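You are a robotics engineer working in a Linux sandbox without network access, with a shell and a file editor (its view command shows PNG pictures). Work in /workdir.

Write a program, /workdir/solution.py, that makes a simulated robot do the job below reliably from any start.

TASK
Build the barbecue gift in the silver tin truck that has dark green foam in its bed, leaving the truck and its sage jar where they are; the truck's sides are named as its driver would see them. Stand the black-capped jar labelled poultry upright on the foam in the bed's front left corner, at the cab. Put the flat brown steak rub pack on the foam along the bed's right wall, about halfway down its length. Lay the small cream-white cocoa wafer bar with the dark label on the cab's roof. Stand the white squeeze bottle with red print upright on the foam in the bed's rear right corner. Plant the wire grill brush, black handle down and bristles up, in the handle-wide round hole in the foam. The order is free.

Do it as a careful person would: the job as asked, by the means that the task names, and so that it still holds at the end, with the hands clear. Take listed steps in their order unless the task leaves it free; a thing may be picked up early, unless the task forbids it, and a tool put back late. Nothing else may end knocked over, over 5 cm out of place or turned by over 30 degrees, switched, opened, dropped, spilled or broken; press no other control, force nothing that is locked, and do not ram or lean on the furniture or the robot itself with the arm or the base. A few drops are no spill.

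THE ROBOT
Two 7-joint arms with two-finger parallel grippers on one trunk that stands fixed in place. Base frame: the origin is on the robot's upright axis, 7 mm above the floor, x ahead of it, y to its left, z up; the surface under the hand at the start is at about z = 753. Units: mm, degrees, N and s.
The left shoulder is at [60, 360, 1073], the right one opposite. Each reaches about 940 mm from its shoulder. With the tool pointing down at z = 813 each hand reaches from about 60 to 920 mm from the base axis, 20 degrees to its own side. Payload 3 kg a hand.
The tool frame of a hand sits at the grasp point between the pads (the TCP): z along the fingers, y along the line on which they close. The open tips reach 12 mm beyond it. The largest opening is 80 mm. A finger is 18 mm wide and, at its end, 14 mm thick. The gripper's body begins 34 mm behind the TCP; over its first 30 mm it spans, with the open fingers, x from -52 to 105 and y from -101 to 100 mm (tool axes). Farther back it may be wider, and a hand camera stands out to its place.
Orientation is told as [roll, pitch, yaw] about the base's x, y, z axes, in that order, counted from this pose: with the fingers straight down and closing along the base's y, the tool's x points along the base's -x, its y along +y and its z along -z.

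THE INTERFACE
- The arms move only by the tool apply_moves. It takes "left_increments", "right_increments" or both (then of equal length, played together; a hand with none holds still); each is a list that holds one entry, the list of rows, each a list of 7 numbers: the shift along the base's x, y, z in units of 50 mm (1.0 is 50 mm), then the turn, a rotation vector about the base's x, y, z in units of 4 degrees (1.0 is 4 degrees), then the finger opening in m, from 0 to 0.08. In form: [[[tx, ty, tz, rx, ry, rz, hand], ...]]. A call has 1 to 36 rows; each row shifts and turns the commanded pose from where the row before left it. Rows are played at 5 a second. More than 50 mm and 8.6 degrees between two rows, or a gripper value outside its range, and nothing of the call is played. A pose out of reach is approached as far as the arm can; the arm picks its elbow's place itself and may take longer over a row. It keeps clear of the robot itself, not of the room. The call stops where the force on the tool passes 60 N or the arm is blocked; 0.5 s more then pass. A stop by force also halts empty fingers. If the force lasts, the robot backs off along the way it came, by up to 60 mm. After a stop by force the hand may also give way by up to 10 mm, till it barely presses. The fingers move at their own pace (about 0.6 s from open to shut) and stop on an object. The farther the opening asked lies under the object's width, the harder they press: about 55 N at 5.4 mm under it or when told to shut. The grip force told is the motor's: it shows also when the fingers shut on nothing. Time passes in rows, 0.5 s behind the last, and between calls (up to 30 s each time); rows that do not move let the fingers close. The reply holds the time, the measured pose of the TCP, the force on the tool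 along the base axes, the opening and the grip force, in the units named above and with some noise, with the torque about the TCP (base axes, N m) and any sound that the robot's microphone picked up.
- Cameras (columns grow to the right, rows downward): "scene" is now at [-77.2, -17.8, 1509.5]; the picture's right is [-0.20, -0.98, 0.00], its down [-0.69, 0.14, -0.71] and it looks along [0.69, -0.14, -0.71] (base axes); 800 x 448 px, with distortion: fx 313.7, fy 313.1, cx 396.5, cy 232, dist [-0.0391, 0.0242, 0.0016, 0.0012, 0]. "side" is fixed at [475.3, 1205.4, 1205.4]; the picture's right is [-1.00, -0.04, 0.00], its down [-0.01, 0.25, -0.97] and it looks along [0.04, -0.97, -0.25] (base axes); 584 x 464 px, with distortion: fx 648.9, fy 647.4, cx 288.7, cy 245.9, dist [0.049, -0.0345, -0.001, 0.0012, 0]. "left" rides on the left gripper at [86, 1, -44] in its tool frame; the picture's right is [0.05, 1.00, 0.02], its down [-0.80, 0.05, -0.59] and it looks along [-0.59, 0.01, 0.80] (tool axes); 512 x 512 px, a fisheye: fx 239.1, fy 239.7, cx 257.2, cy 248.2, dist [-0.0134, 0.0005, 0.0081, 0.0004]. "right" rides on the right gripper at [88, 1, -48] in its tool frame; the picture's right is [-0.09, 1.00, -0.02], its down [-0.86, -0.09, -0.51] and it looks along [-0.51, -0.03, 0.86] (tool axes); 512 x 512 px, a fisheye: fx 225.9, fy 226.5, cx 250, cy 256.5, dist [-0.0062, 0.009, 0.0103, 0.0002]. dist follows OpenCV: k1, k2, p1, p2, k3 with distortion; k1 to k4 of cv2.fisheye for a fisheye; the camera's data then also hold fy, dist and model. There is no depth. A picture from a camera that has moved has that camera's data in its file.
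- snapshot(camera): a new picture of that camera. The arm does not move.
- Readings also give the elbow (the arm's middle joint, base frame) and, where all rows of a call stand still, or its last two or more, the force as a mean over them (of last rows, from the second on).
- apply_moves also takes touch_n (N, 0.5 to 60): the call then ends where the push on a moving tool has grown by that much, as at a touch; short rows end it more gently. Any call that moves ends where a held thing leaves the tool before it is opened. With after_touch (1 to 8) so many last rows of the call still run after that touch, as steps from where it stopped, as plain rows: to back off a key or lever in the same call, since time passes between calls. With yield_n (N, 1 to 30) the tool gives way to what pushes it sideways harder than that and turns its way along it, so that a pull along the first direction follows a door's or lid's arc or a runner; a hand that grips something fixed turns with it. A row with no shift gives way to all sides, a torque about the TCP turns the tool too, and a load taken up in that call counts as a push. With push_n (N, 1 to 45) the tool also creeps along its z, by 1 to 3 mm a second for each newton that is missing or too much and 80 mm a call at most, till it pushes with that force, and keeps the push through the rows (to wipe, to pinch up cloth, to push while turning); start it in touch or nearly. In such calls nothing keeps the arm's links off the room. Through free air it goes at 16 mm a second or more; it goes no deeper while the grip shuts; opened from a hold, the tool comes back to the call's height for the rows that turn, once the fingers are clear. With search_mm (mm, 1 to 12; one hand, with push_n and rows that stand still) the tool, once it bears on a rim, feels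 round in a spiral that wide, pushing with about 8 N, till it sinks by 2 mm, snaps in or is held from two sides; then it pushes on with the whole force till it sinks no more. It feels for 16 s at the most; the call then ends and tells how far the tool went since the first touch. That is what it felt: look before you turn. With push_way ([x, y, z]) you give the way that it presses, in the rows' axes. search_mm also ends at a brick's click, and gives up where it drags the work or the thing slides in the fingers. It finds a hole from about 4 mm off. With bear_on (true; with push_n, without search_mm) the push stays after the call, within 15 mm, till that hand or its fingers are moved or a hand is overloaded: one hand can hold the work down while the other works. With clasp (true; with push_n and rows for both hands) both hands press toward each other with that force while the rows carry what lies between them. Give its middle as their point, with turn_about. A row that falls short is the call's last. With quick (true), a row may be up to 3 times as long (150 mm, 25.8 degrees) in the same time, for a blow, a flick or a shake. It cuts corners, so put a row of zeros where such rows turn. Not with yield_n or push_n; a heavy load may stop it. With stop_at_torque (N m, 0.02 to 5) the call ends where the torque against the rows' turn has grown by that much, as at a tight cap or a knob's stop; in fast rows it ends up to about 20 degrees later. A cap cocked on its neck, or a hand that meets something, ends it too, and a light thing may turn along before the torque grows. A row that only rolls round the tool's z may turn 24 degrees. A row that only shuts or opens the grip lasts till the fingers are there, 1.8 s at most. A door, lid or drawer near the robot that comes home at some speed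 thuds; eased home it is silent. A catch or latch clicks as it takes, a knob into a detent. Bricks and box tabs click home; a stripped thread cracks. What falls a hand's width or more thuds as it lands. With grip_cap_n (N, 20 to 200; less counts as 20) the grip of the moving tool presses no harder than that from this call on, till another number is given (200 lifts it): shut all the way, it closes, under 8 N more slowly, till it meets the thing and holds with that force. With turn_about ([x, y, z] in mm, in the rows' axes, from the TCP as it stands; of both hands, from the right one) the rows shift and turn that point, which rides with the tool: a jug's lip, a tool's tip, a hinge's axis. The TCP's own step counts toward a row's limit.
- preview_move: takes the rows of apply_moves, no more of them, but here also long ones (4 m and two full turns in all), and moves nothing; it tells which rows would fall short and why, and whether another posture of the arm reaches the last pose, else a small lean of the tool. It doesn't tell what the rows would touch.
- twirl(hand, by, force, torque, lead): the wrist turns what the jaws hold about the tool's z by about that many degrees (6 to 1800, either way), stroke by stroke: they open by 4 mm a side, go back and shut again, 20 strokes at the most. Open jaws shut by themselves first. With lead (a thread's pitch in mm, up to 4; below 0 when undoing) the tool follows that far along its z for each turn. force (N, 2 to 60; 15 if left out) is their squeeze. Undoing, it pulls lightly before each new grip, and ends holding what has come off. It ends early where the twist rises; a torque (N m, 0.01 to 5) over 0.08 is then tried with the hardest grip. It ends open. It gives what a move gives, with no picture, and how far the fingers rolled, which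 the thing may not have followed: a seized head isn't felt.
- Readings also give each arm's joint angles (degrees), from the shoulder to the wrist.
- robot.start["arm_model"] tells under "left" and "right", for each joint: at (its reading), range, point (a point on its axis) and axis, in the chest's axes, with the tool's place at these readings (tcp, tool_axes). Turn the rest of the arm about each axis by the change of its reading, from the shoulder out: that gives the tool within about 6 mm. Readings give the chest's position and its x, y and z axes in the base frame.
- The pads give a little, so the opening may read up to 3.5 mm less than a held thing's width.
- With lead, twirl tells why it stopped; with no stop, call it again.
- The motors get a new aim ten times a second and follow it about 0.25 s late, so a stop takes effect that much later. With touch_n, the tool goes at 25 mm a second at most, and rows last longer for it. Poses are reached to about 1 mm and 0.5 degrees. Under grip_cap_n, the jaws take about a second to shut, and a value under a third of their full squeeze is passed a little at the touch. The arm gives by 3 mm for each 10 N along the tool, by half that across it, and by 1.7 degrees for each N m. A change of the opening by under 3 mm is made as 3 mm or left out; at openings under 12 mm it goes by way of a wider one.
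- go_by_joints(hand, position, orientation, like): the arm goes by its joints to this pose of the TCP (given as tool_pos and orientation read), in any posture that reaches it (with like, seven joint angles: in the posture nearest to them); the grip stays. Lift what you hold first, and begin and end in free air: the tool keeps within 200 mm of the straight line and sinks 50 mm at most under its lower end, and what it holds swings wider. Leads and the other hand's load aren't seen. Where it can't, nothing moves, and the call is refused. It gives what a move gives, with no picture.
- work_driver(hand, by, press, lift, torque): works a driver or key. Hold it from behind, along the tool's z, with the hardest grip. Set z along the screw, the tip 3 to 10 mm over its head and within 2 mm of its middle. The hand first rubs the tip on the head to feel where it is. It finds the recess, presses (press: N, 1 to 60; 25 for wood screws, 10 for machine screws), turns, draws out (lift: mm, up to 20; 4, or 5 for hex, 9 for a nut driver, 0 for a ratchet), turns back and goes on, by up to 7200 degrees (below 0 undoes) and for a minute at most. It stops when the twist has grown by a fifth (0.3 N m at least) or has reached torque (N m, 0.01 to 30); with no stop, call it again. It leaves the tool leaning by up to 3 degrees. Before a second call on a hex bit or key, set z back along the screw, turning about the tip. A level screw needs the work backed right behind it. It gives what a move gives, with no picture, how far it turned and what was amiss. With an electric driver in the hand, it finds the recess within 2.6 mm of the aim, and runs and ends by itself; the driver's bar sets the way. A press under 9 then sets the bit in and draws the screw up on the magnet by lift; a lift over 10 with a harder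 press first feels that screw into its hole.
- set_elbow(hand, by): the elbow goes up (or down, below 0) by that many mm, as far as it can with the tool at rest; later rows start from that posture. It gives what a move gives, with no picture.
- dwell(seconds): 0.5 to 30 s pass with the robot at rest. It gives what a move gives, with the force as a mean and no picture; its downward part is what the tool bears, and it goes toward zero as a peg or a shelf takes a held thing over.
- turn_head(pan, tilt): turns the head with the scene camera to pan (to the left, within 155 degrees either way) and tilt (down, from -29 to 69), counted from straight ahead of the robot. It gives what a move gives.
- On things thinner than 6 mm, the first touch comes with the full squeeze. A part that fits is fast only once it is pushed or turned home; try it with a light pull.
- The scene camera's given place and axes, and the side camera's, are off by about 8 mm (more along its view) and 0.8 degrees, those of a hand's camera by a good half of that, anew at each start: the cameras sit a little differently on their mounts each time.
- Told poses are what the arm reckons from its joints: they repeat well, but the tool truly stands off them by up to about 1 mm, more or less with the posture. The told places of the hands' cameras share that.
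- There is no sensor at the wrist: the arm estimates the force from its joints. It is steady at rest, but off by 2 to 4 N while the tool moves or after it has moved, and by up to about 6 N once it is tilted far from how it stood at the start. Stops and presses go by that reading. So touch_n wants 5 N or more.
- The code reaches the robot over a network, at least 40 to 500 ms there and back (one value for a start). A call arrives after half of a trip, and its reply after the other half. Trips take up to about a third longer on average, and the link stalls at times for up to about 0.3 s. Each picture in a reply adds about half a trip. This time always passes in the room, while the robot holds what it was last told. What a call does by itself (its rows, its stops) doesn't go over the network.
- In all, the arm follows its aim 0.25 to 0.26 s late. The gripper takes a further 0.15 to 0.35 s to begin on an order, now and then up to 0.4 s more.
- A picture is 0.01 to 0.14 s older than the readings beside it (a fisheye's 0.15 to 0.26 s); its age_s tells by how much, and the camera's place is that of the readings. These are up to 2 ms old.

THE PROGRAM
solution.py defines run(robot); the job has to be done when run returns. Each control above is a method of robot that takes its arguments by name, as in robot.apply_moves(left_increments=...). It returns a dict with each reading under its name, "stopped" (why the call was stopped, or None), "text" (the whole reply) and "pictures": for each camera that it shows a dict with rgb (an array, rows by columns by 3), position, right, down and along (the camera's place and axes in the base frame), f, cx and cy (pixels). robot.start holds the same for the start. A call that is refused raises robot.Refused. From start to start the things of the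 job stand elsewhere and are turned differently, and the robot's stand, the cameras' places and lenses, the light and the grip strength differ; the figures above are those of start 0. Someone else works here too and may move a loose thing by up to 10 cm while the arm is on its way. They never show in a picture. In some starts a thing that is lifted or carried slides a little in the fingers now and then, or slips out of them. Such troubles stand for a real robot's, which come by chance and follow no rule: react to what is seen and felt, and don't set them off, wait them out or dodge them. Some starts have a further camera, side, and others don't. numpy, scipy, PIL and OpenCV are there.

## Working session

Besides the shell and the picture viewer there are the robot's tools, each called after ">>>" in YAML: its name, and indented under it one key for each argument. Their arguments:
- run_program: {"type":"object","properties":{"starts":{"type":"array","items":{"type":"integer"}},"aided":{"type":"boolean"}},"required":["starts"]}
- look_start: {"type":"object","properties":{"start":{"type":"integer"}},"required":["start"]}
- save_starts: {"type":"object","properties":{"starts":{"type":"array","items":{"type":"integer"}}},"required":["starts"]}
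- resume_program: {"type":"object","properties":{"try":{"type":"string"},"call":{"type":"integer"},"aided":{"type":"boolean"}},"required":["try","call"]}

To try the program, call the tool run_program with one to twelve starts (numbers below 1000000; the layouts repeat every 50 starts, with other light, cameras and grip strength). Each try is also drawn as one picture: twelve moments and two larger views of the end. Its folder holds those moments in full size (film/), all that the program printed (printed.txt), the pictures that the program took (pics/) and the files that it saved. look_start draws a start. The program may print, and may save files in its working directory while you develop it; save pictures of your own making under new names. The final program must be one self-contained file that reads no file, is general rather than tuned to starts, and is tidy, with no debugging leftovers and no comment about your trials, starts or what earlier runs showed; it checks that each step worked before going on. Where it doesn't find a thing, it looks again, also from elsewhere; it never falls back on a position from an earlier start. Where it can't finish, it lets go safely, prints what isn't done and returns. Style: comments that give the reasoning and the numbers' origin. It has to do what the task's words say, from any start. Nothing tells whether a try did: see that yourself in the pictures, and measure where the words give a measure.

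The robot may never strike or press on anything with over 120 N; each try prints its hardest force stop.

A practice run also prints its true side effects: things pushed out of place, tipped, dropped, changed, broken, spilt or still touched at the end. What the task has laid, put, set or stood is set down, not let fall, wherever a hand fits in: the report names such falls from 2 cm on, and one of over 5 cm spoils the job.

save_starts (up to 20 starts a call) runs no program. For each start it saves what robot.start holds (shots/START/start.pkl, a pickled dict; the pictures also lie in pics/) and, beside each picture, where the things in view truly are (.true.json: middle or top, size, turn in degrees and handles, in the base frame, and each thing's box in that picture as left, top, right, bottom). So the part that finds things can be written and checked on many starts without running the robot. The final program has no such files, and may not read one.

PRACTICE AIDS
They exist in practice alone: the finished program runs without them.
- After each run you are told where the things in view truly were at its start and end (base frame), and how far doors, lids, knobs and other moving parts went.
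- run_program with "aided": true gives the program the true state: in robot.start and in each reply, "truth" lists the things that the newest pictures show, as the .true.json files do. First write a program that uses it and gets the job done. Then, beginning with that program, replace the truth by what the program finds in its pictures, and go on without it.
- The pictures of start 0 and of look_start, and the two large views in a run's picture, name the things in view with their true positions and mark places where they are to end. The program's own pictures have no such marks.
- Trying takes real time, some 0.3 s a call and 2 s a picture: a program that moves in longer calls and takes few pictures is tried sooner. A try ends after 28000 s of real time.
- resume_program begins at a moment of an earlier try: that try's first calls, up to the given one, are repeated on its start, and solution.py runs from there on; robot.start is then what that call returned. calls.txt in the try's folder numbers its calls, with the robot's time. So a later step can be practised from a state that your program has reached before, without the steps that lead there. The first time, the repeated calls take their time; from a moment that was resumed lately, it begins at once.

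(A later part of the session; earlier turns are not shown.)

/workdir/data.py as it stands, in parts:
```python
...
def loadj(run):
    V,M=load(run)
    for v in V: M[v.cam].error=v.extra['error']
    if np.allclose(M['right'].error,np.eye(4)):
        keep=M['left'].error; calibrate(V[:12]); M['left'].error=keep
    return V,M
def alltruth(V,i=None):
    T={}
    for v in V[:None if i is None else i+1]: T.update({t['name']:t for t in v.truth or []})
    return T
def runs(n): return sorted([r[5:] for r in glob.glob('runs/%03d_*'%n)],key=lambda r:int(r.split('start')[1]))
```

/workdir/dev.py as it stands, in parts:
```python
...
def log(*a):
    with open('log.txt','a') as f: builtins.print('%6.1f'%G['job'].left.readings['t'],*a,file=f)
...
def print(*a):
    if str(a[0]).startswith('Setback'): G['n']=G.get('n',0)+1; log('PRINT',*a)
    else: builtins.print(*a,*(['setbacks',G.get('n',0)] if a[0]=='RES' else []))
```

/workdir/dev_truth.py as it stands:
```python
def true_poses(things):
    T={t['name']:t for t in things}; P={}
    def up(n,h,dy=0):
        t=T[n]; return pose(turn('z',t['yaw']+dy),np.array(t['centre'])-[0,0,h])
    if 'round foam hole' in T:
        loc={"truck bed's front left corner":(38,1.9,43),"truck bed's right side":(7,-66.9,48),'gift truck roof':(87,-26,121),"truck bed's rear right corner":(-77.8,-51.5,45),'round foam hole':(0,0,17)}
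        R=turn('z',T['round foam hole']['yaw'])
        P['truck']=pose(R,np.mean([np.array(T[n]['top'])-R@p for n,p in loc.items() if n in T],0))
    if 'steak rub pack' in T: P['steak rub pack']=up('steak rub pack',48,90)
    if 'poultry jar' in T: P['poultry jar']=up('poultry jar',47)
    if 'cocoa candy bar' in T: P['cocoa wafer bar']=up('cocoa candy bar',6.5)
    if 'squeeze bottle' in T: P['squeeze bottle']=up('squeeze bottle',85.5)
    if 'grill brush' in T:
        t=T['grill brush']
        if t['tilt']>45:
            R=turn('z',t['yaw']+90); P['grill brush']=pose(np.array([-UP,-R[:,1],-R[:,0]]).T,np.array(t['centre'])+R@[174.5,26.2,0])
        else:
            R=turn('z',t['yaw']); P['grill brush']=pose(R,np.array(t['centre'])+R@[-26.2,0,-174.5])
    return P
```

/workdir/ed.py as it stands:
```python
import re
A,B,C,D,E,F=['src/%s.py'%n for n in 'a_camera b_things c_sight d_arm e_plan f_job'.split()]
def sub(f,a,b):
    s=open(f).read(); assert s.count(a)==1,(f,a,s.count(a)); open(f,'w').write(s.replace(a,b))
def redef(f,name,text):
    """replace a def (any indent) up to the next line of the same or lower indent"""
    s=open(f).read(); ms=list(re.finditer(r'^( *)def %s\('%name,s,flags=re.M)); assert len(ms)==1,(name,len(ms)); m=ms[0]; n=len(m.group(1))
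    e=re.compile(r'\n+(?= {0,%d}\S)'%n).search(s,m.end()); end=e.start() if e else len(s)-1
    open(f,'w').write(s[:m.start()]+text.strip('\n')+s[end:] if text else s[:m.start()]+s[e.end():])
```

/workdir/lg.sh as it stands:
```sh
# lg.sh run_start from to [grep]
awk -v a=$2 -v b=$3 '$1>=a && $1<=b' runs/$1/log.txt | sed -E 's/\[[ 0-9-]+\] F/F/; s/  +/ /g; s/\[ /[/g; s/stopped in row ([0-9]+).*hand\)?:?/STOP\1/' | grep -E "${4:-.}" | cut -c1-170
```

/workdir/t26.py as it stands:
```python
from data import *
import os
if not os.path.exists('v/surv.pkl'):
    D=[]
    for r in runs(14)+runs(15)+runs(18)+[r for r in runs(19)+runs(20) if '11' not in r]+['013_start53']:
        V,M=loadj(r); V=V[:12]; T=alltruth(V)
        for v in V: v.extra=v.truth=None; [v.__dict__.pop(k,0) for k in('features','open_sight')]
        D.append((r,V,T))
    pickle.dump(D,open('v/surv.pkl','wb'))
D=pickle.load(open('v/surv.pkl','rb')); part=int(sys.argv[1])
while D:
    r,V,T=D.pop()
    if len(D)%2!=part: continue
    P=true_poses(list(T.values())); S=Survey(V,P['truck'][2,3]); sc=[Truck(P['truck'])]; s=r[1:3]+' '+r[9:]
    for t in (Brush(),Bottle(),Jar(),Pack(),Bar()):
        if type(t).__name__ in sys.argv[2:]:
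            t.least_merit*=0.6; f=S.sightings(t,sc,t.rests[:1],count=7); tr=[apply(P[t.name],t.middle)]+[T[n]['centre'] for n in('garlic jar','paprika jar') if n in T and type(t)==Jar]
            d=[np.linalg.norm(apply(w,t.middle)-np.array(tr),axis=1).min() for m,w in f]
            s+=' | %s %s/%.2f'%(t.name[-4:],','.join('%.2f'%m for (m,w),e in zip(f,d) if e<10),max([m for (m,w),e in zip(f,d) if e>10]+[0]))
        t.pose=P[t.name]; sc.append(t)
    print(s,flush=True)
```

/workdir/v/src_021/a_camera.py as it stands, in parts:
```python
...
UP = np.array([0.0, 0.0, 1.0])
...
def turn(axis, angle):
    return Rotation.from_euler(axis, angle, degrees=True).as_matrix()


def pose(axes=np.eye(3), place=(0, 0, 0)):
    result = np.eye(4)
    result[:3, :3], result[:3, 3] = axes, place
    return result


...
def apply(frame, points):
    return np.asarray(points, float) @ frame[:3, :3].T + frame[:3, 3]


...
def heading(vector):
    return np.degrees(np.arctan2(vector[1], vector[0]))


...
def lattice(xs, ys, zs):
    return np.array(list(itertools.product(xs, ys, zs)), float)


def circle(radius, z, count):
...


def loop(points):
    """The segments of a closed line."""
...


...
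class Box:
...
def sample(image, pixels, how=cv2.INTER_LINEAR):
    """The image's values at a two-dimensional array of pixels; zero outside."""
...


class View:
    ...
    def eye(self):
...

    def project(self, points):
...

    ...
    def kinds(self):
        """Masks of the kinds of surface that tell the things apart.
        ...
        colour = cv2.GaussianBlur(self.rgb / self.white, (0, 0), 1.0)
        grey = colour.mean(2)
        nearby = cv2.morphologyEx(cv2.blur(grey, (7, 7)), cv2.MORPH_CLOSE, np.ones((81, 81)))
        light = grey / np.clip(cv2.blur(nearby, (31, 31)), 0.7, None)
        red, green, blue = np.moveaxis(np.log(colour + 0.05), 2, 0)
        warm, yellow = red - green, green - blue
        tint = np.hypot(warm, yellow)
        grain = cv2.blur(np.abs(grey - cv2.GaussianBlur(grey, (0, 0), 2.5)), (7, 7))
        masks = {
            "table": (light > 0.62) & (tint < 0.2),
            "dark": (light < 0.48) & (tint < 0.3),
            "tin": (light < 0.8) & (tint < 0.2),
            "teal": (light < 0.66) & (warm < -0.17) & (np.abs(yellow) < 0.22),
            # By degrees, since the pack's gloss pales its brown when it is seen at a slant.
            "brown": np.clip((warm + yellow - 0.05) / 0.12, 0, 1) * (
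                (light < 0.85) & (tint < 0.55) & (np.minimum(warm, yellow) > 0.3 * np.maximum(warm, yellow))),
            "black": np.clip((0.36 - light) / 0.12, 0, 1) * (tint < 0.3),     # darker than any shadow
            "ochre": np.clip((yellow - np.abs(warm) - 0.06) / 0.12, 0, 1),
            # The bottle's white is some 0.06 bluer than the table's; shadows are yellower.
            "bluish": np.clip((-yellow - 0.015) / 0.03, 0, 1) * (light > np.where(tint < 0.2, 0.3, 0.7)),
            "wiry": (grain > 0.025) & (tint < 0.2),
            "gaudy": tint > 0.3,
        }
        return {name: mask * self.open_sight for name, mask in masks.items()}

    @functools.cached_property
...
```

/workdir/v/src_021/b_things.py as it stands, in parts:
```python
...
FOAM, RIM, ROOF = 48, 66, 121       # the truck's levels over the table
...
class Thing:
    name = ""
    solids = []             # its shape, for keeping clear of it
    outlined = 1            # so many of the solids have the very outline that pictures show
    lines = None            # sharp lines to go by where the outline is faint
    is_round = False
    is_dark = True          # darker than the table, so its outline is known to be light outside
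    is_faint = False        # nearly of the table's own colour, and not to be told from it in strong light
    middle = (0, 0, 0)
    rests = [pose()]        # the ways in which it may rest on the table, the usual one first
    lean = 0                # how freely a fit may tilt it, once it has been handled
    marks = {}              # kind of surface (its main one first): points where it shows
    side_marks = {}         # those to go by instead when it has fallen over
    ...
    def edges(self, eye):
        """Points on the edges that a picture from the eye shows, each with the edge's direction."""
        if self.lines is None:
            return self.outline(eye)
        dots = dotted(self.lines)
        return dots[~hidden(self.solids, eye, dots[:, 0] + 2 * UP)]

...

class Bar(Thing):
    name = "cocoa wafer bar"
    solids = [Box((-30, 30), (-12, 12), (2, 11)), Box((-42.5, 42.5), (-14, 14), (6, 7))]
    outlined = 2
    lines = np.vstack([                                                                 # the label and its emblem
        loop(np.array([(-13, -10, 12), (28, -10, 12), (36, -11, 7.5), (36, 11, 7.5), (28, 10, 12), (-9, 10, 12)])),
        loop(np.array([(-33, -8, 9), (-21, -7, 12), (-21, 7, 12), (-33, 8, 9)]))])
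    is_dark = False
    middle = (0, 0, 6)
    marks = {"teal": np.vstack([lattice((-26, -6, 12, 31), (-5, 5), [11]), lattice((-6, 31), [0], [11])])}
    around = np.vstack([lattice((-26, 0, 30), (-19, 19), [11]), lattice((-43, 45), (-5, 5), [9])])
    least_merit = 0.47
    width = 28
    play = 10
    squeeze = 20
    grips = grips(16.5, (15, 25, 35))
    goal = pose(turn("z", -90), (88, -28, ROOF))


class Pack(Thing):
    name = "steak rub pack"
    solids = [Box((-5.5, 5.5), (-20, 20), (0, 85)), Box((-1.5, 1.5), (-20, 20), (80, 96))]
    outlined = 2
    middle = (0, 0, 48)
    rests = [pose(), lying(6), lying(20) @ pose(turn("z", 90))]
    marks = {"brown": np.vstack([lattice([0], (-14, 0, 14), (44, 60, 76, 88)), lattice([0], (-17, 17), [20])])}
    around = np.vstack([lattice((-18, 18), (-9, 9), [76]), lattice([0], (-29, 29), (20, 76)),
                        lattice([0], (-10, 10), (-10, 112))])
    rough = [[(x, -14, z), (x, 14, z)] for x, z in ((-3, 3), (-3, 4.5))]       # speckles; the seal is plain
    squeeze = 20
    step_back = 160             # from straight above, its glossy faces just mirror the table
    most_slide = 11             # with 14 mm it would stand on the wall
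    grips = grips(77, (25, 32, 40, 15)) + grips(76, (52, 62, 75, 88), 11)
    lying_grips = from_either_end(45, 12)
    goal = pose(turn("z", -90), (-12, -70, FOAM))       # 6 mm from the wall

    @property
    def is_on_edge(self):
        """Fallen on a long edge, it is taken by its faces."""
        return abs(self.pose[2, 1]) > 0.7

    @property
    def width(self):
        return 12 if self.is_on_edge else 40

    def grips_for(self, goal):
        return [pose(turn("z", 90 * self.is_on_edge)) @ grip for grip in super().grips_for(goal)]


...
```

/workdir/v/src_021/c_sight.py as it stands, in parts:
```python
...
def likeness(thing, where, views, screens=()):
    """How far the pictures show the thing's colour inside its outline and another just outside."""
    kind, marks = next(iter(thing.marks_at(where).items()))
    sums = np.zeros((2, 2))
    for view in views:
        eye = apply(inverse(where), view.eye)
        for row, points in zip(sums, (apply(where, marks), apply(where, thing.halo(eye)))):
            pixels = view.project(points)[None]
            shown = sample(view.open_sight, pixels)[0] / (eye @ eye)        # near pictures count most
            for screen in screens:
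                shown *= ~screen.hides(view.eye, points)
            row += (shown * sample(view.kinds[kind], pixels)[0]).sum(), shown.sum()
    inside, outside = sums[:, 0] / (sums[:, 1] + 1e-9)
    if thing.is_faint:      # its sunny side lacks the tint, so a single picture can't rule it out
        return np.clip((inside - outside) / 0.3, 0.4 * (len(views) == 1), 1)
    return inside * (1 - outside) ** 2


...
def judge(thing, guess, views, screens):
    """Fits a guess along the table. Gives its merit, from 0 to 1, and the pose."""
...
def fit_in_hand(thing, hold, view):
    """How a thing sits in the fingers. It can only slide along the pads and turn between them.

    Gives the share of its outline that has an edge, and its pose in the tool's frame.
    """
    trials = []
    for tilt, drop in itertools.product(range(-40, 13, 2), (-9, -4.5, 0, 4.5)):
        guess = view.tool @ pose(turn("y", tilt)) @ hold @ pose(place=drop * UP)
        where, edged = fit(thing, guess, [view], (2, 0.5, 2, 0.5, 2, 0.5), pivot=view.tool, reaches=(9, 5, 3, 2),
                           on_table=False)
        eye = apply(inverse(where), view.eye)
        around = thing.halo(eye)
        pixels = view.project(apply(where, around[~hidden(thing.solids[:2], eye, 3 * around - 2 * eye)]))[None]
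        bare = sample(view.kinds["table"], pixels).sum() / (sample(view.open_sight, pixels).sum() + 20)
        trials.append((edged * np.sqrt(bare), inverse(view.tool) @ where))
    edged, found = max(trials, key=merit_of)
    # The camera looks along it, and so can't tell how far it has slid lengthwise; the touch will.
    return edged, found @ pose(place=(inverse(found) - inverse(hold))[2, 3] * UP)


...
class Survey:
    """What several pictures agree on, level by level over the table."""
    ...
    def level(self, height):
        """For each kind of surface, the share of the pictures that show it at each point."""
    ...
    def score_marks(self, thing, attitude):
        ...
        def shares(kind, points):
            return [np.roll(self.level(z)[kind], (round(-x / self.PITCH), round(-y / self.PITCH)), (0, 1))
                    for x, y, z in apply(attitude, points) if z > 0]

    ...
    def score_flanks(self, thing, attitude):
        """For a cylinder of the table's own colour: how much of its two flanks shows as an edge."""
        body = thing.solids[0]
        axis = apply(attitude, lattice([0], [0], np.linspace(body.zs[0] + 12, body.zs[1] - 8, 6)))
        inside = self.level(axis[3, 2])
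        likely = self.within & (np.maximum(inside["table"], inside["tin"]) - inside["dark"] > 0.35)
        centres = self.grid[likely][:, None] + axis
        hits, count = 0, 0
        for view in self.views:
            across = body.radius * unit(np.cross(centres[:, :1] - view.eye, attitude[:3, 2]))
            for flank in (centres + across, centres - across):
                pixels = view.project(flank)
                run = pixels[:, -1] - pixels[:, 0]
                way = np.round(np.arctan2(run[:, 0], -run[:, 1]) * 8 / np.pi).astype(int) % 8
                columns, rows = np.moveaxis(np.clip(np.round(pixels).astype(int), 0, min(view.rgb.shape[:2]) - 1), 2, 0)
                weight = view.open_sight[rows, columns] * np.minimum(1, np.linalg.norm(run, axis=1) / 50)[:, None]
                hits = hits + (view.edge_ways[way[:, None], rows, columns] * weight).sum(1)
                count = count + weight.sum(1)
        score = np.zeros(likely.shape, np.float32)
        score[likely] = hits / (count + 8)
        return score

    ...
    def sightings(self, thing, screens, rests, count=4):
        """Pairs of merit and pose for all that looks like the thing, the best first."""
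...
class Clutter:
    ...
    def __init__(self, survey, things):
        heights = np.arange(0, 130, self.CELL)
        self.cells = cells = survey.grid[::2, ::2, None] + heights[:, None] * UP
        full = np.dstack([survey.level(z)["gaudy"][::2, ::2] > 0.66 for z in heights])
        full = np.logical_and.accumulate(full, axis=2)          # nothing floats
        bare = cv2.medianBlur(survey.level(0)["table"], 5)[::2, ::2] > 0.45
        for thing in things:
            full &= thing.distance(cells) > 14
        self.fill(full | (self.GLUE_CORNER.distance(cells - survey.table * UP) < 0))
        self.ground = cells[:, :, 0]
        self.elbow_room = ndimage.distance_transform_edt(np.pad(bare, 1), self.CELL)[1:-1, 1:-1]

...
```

```bash
cd /workdir; ls runs/021_start50; cat runs/021_start50/printed.txt | tail; tail -5 runs/021_start50/calls.txt | cut -c1-200; sh lg.sh 021_start50 140 200 | tail -12; free -m; dmesg 2>/dev/null | tail -3; echo; sh lg.sh 021_start56 100 420 'TRUE|SETB|PLAN|sight|fingers|held' | head -30
```

```text
calls.txt
film
film.png
log.txt
pics
printed.txt
solution.py
78 164.9 s go_by_joints
79 166.7 s go_by_joints
80 168.5 s go_by_joints
81 169.6 s dwell
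82 169.7 s snapshot
 153.3 . l swing [409.3 363.5 923.7] F [-0.8 -1.1 0.8] o 64.0 0.1 
 155.1 . l swing [442.1 349. 1018.5] F [-1.6 2. -0.9] o 64.0 0.0 
 156.1 look 16 search_near cocoa wafer bar
 156.1 NOWAY left [268. 266. 1018.] 0 [250.]
 158.2 . l swing [379.5 215.1 994.5] F [0.4 2. 1.4] o 64.0 0.2 
 160.1 . l swing [320.5 79.5 1018.5] F [0.2 0.6 -0.5] o 64.0 0.0 
 161.2 look 17 search_near cocoa wafer bar
 163.2 . l swing [291. 219.9 1062. ] F [-1. 1. 0.2] o 64.0 0.0 
 164.9 . l swing [239.9 254.2 1070.5] F [0.2 0.3 -0.7] o 64.0 0.0 
 166.7 . l swing [268. 255.5 1049.8] F [0.1 -0.7 -1.2] o 64.0 0.1 
 168.5 . l swing [340. 339.1 1018.9] F [0.9 0.9 -1.3] o 64.0 0.0 
 169.6 look 18 search_near cocoa wafer bar
               total        used        free      shared  buff/cache   available
Mem:            3983         335        3563          13         307        3648
Swap:              0           0           0

 114.7 sightings grill brush 13 [(0.51, [522.0, -3.0, 771.0])]
 114.7 sightings squeeze bottle 13 [(0.71, [658.0, -7.0, 838.0]), (0.32, [899.0, -252.0, 838.0]), (0.29, [699.0, 602.0, 838.0])]
 114.7 sightings poultry jar 13 [(0.71, [595.0, 186.0, 808.0]), (0.49, [742.0, -381.0, 808.0]), (0.43, [724.0, -297.0, 808.0])]
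 114.7 sightings steak rub pack 13 [(0.7, [624.0, -125.0, 806.0])]
 114.7 sightings cocoa wafer bar 13 [(0.77, [450.0, 135.0, 764.0]), (0.31, [520.0, -384.0, 764.0]), (0.29, [709.0, 326.0, 764.0])]
 154.1 PLAN left cocoa wafer bar to [887. 175. 879.] 6.0: 0.5 2.7 tilt 25 az -90 0.9s
 157.1 . l fingers [562.8 224.6 852.8] F [0.4 -1. 2.3] o 64.0 0.0 
 175.5 . l fingers [450. 134.7 774.1] F [-0.5 -1. -0.2] o 27.6 16.6 
 179.2 . l swing [410. 239. 828.7] F [-1. 0.1 -0.1] o 17.2 0.1 stopped (left hand): the held inhand [-17.7 29. 59.3] tilt 180
 179.2 SETBACK the cocoa wafer bar slipped out of the fingers
 179.2 PRINT Setback: the cocoa wafer bar slipped out of the fingers
 182.7 . l fingers [410.2 238.7 828.7] F [-1. -0.1 -0.2] o 64.0 0.0 
 200.1 sightings cocoa wafer bar 3 [(0.4, [691.0, 326.0, 764.0])]
 231.4 sightings cocoa wafer bar 3 [(0.37, [690.0, 322.0, 764.0])]
 280.2 sightings cocoa wafer bar 8 [(0.41, [854.0, 317.0, 764.0]), (0.37, [682.0, 325.0, 764.0]), (0.33, [515.0, -384.0, 764.0]), (0.29, [764.0, 321.0, 764.0])]
 280.2 SETBACK the cocoa wafer bar is nowhere to be seen
 346.1 sightings cocoa wafer bar 8 [(0.4, [687.0, 325.0, 764.0]), (0.33, [855.0, 351.0, 764.0]), (0.31, [774.0, 319.0, 764.0])]
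 346.1 SETBACK the cocoa wafer bar is nowhere to be seen
 406.1 sightings cocoa wafer bar 8 [(0.48, [663.0, 340.0, 764.0]), (0.41, [877.0, 327.0, 764.0]), (0.34, [705.0, 329.0, 764.0]), (0.31, [521.0, -371.0, 764.0])]
 406.1 SETBACK the cocoa wafer bar is nowhere to be seen
```

View /workdir/v/a.png

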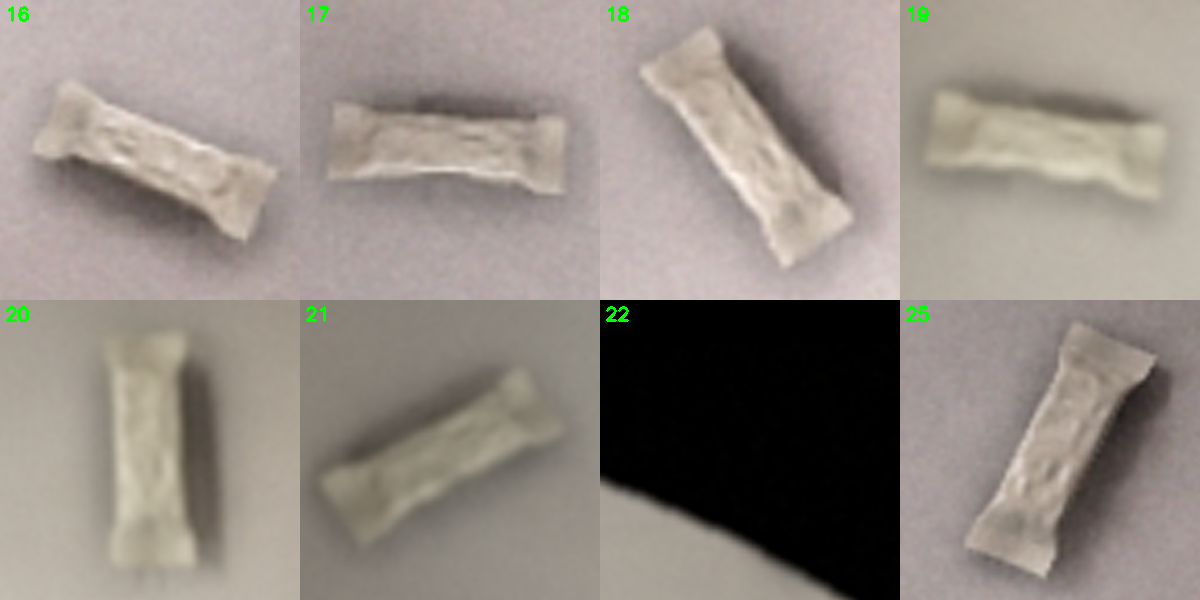

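```bash
cd /workdir && cat > t55.py <<'E'
from data import *
def col(v,P,pts):
    colour=cv2.GaussianBlur(v.rgb/v.white,(0,0),1); grey=colour.mean(2); nearby = cv2.morphologyEx(cv2.blur(grey, (7, 7)), cv2.MORPH_CLOSE, np.ones((81, 81)))
    light = grey / np.clip(cv2.blur(nearby, (31, 31)), 0.7, None); px=v.project(apply(P,pts))[None]
    l=np.log(np.median(sample(colour,px)[0],0)+.05); return '%.2f %.2f %.2f'%(np.median(sample(light,px)),*(l[:2]-l[1:]))
for r in runs(21)+runs(20)[:3]:
  if r=='021_start50': continue
  V,M=loadj(r); n=0
  for i,v in enumerate(V):
    t=[t for t in v.truth or [] if t['name']=='cocoa candy bar']
    if t and 200<np.linalg.norm(v.eye-t[0]['centre'])<480 and t[0]['centre'][2]<790 and (t[0]['tilt']>170 and n<12 or n<2):
        P=pose(turn('z',t[0]['yaw']),np.array(t[0]['centre'])-[0,0,6])
        if sample(v.open_sight,v.project(apply(P,lattice((-45,45),(-30,30),[0])))[None]).min()<1: continue
        n+=1; print(r[9:],i,v.cam,t[0]['tilt'],'body',col(v,P,lattice((-20,-10,0,10,20),(-4,4),[11])),'fins',col(v,P,lattice((-39,),(-6,0,6),[7])),'near',col(v,P,lattice((-20,0,20),[19],[0])),col(v,P,lattice((-20,0,20),[-19],[0])),'far',col(v,P,circle(65,0,12)))
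E
python3 t55.py
```

```text
51 0 left 0 body 0.58 -0.19 0.00 fins 0.87 -0.01 0.03 near 0.44 0.01 0.01 0.93 -0.02 -0.01 far 0.99 -0.01 -0.01
51 7 left 0 body 0.55 -0.19 0.03 fins 0.86 0.01 0.06 near 0.52 0.03 0.03 0.86 0.00 0.02 far 1.00 0.01 0.01
53 0 left 0 body 0.58 -0.21 0.04 fins 0.99 0.01 0.05 near 0.69 0.04 0.07 0.88 0.01 0.03 far 0.99 0.01 0.03
53 8 left 0 body 0.65 -0.21 0.01 fins 0.91 -0.01 0.02 near 0.73 0.01 0.04 0.88 -0.01 -0.00 far 1.00 -0.01 0.00
56 6 left 0 body 0.55 -0.22 0.04 fins 0.98 -0.01 0.04 near 0.52 0.02 0.03 0.93 -0.02 0.01 far 0.99 -0.02 0.01
56 7 left 0 body 0.53 -0.29 0.03 fins 0.93 0.00 0.05 near 0.52 0.03 0.02 0.87 -0.00 -0.00 far 1.00 -0.00 0.01
56 16 left 180 body 1.01 -0.01 0.05 fins 0.96 0.00 0.06 near 0.57 0.03 0.02 0.89 -0.01 -0.00 far 0.98 0.01 -0.00
56 17 left 180 body 0.95 0.00 0.06 fins 0.84 0.00 0.07 near 0.60 0.03 0.03 0.82 -0.01 -0.00 far 0.98 0.00 0.00
56 18 left 180 body 0.95 -0.01 0.06 fins 0.90 -0.00 0.05 near 0.48 0.03 0.01 0.84 -0.01 -0.01 far 0.98 -0.01 -0.00
56 19 right 180 body 1.02 -0.00 0.06 fins 0.95 0.01 0.06 near 0.62 0.03 0.05 0.88 -0.01 -0.00 far 1.00 0.00 -0.00
56 20 right 180 body 1.00 0.00 0.05 fins 0.92 0.01 0.05 near 0.46 0.05 0.04 0.85 -0.00 -0.01 far 0.99 0.01 -0.01
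56 21 right 180 body 1.00 0.01 0.06 fins 0.91 0.02 0.06 near 0.66 0.02 0.03 0.86 -0.00 -0.00 far 1.00 0.01 -0.00
56 25 left 180 body 1.00 0.02 0.07 fins 0.93 0.01 0.08 near 0.40 0.06 0.04 0.89 -0.00 0.01 far 0.98 0.00 0.02
56 26 left 180 body 0.95 0.02 0.06 fins 0.84 0.03 0.06 near 0.46 0.05 0.05 0.82 0.02 0.01 far 0.98 0.02 0.01
56 27 left 180 body 0.96 0.02 0.07 fins 0.86 0.02 0.06 near 0.64 0.05 0.05 0.82 0.01 0.01 far 0.96 0.01 0.01
56 28 left 180 body 0.97 -0.02 0.06 fins 0.89 -0.01 0.07 near 0.43 0.01 0.03 0.87 -0.03 -0.01 far 0.97 -0.03 -0.01
57 0 left 0 body 0.80 -0.14 -0.03 fins 0.98 -0.03 -0.01 near 0.94 -0.03 -0.03 0.85 -0.03 -0.03 far 0.99 -0.03 -0.02
57 2 right 0 body 0.62 -0.25 0.01 fins 1.03 -0.00 0.02 near 0.86 -0.00 -0.01 0.89 0.00 0.01 far 0.99 -0.00 -0.00
58 2 right 0 body 0.58 -0.33 0.08 fins 1.13 0.00 0.06 near 0.94 -0.02 0.02 0.70 -0.03 0.03 far 0.98 -0.01 0.02
58 5 left 0 body 0.54 -0.39 0.06 fins 1.06 -0.03 0.05 near 0.91 -0.03 0.00 0.50 0.01 0.02 far 0.99 -0.01 -0.00
59 0 left 0 body 0.53 -0.24 0.08 fins 0.85 -0.01 0.07 near 0.62 0.04 0.04 0.84 0.02 0.02 far 0.99 0.02 0.03
59 7 left 0 body 0.51 -0.22 0.07 fins 0.77 -0.01 0.05 near 0.70 0.02 0.04 0.84 0.02 0.02 far 0.98 0.02 0.02
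68 2 right 0 body 0.56 -0.29 0.01 fins 0.90 0.01 0.04 near 0.35 0.02 0.05 0.98 -0.01 -0.02 far 0.99 -0.01 -0.00
68 5 left 0 body 0.68 -0.15 -0.01 fins 0.85 -0.02 -0.00 near 0.28 0.00 0.03 0.97 -0.05 -0.05 far 0.90 -0.03 -0.04
11 0 left 0 body 0.67 -0.27 0.03 fins 1.03 0.00 0.04 near 0.53 0.02 0.03 0.93 -0.02 0.00 far 1.00 -0.01 0.00
11 1 right 0 body 0.59 -0.25 0.04 fins 1.02 0.01 0.06 near 0.70 -0.09 0.04 0.90 0.00 0.02 far 1.01 0.00 0.02
52 0 left 0 body 0.52 -0.35 -0.00 fins 1.19 -0.01 0.01 near 0.98 -0.03 -0.03 0.20 0.02 0.03 far 0.99 -0.02 -0.02
52 2 right 0 body 0.62 -0.29 0.05 fins 1.24 0.00 0.03 near 0.92 -0.01 0.00 0.44 -0.00 0.06 far 0.98 -0.00 0.00
55 0 left 0 body 0.57 -0.28 0.05 fins 1.17 0.01 0.06 near 0.87 0.01 0.03 0.61 -0.02 0.05 far 0.99 0.01 0.03
55 5 left 0 body 0.65 -0.23 0.05 fins 1.25 0.02 0.05 near 0.85 0.00 0.02 0.58 0.02 0.05 far 1.00 0.01 0.02
```

```bash
cd /workdir && python3 - <<'E'
from ed import *
sub(A,'''        return {name: mask * self.open_sight for name, mask in masks.items()}
''','''        return {name: np.uint8(255 * self.open_sight * mask) for name, mask in masks.items()}

    def shows(self, kind, pixels):
        """How surely each of the pixels shows this kind of surface, from 0 to 1."""
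        return sample(self.kinds[kind], pixels) / np.float32(255)
''')
sub(A,'''        masks = {
            "table": (light > 0.62) & (tint < 0.2),
''','''        table = np.float32((light > 0.62) & (tint < 0.2))
        yellower = yellow - cv2.blur(yellow * table, (71, 71)) / (cv2.blur(table, (71, 71)) + 0.01)
        masks = {
            "table": table,
''')
sub(A,'''            "wiry":''','''            # The bar's wrapper is some 0.05 yellower than the table round it.
            "cream": np.clip((yellower - 0.012) / 0.025, 0, 1) * (light > 0.75) * (tint < 0.15),
            "wiry":''')
sub(C,'sample(view.kinds[kind], pixels)[0]','view.shows(kind, pixels)[0]')
sub(C,'sample(view.kinds["table"], pixels)','view.shows("table", pixels)')
redef(C,'level','''    def level(self, height, kind):
        """The share of the pictures that show this kind of surface at each point of the grid."""
        height = self.PITCH * round(height / self.PITCH)
        if (height, kind) not in self.levels:
            count, total = 0.5, 0
            for view in self.views:
                pixels = view.project(self.grid + height * UP)
                count, total = count + sample(view.open_sight, pixels), total + view.shows(kind, pixels)
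            self.levels[height, kind] = total / count
        return self.levels[height, kind]
''')
sub(C,'self.level(z)[kind]','self.level(z, kind)')
sub(C,'''        inside = self.level(axis[3, 2])
        likely = self.within & (np.maximum(inside["table"], inside["tin"]) - inside["dark"] > 0.35)
''','''        white, grey, dark = (self.level(axis[3, 2], kind) for kind in ("table", "tin", "dark"))
        likely = self.within & (np.maximum(white, grey) - dark > 0.35)
''')
sub(C,'survey.level(z)["gaudy"]','survey.level(z, "gaudy")')
sub(C,'survey.level(0)["table"]','survey.level(0, "table")')
sub(B,'''        if self.lines is None:
''','''        if self.lines is None or eye[2] < 0:
''')
sub(B,'''    lines = None            # sharp lines to go by where the outline is faint''','''    lines = None            # sharp lines on its upper side, to go by where the outline is faint''')
s=open(B).read(); i=s.index('class Bar(Thing):'); j=s.index('class Pack(Thing):')
s=s[:i]+'''class Bar(Thing):
    name = "cocoa wafer bar"
    solids = [Box((-30, 30), (-11, 11), (3, 10)), *(Box(xs, (-13, 13), (6, 7)) for xs in ((-42.5, -29), (29, 42.5)))]
    outlined = 3
    lines = np.vstack([                                                                 # the label and its emblem
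        loop(np.array([(-13, -10, 12), (28, -10, 12), (36, -11, 7.5), (36, 11, 7.5), (28, 10, 12), (-9, 10, 12)])),
        loop(np.array([(-33, -8, 9), (-21, -7, 12), (-21, 7, 12), (-33, 8, 9)]))])
    is_dark = False
    middle = (0, 0, 6)
    face_down = pose(turn("x", 180), (0, 0, 13))
    rests = [pose(), face_down]
    marks = {"teal": np.vstack([lattice((-26, -6, 12, 31), (-5, 5), [11]), lattice((-6, 31), [0], [11])])}
    side_marks = {"cream": lattice((-35, -18, 0, 18, 35), (-6, 6), [4])}
    around = np.vstack([lattice((-26, 0, 30), (-19, 19), [9]), lattice((-49, 49), (-5, 5), [8])])
    least_merit = 0.5
    width = 28
    play = 10
    squeeze = 20
    grips = grips(16.5, (15, 25, 35))
    lying_grips = list(face_down @ grips)

    @property
    def goal(self):
        """Across the roof, on the face on which it lies."""
        return pose(turn("z", -90), (88, -28, ROOF)) @ self.rests[int(self.pose[2, 2] < 0)]


'''+s[j:]
open(B,'w').write(s)
E
OMP_NUM_THREADS=1 python3 t54.py; cat > t56.py <<'E'
from data import *
V,M=loadj('021_start56'); P=true_poses(list(alltruth(V,14).values())); sc=[c(P[c.name]) for c in(Truck,Pack,Jar,Bottle,Brush)]; tb=P['truck'][2,3]
for a,b,near in((16,19,1),(19,22,1),(22,30,0),(30,38,0),(38,46,0)):
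    t=Bar(); t.least_merit=.3; t0=time.time()
    S=Survey(V[a:b],tb,np.array([410,239,0]),260) if near else Survey(V[a:b],tb)
    print([(round(m,2),apply(w,t.middle).round().tolist(),round(heading(w[:3,0])),round(w[2,2])) for m,w in S.sightings(t,sc,t.rests,4 if near else 7)][:4],round(time.time()-t0))
for i in range(16,22):
    w=pose(turn('z',-38),(432,238,tb))@Bar.face_down; m,w=judge(t,w,[V[i]],[]); print(round(m,2),round(likeness(t,w,[V[i]]),2),w[:2,3].round(1),end='; ')
E
python3 t56.py
```

```text
load 168 peak 200 6.6s
cal 168 peak 200 13.7s
truck 0.666 238 peak 268 27.0s
grill brush 0.542 239 peak 309 38.0s
squeeze bottle 0.629 324 peak 324 42.3s
poultry jar 0.690 324 peak 324 43.5s
steak rub pack 0.543 330 peak 433 47.2s
cocoa wafer bar 0.682 334 peak 436 56.4s
clutter 28601 363 peak 436 58.3s
[(np.float64(0.65), [432.0, 238.0, 764.0], -38, -1), (np.float64(0.41), [663.0, 322.0, 763.0], 9, 1)] 3
[(np.float64(0.67), [433.0, 239.0, 764.0], 141, -1), (np.float64(0.39), [693.0, 360.0, 763.0], 173, 1)] 3
[(np.float64(0.58), [433.0, 238.0, 764.0], 142, -1), (np.float64(0.48), [877.0, 330.0, 763.0], -97, 1), (np.float64(0.35), [855.0, 317.0, 763.0], 173, 1), (np.float64(0.31), [712.0, -662.0, 763.0], -66, 1)] 27
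[(np.float64(0.58), [432.0, 238.0, 764.0], 142, -1), (np.float64(0.5), [663.0, 340.0, 763.0], 85, 1), (np.float64(0.4), [688.0, 325.0, 763.0], -4, 1)] 27
[(np.float64(0.57), [432.0, 238.0, 764.0], -38, -1), (np.float64(0.47), [664.0, 348.0, 763.0], -90, 1), (np.float64(0.38), [282.0, 53.0, 764.0], 83, -1), (np.float64(0.35), [691.0, 326.0, 763.0], -175, 1)] 24
0.64 0.63 [432.3 237.5]; 0.64 0.62 [432.7 238.7]; 0.68 0.67 [432.2 238.3]; 0.66 0.61 [432.9 239.2]; 0.61 0.66 [432.1 238.2]; 0.67 0.64 [432.7 238.9]; 
```

```bash
cd /workdir && wc -l src/*.py && cat build.py && cat fk.sh mc.sh sv.sh
```

```text
  324 src/a_camera.py
  290 src/b_things.py
  360 src/c_sight.py
  217 src/d_arm.py
  257 src/e_plan.py
  474 src/f_job.py
 1922 total
import sys,re,glob
parts=[re.sub(r'^from [a-z]_\w+ import \*\n','',open(f).read(),flags=re.M).strip('\n') for f in sys.argv[1:]]
open('solution.py','w').write('\n\n\n'.join(parts)+'\n')
(OMP_NUM_THREADS=1 python3 ${1:-fake.py} 0 9 > v/f0.txt 2>&1 &  OMP_NUM_THREADS=1 python3 ${1:-fake.py} 10 19 > v/f1.txt 2>&1; wait); cat v/f0.txt v/f1.txt | uniq
(OMP_NUM_THREADS=1 timeout 570 python3 mc.py 0 $@ > v/f0.txt 2>&1 &  OMP_NUM_THREADS=1 timeout 570 python3 mc.py 1 $@ > v/f1.txt 2>&1; wait); cat v/f0.txt v/f1.txt | grep -v '^OK'; cat v/f0.txt v/f1.txt | grep -c '^OK'
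(OMP_NUM_THREADS=1 python3 t26.py 0 $@ > v/f0.txt 2>&1 &  OMP_NUM_THREADS=1 python3 t26.py 1 $@ > v/f1.txt 2>&1; wait); cat v/f0.txt v/f1.txt | sort
```

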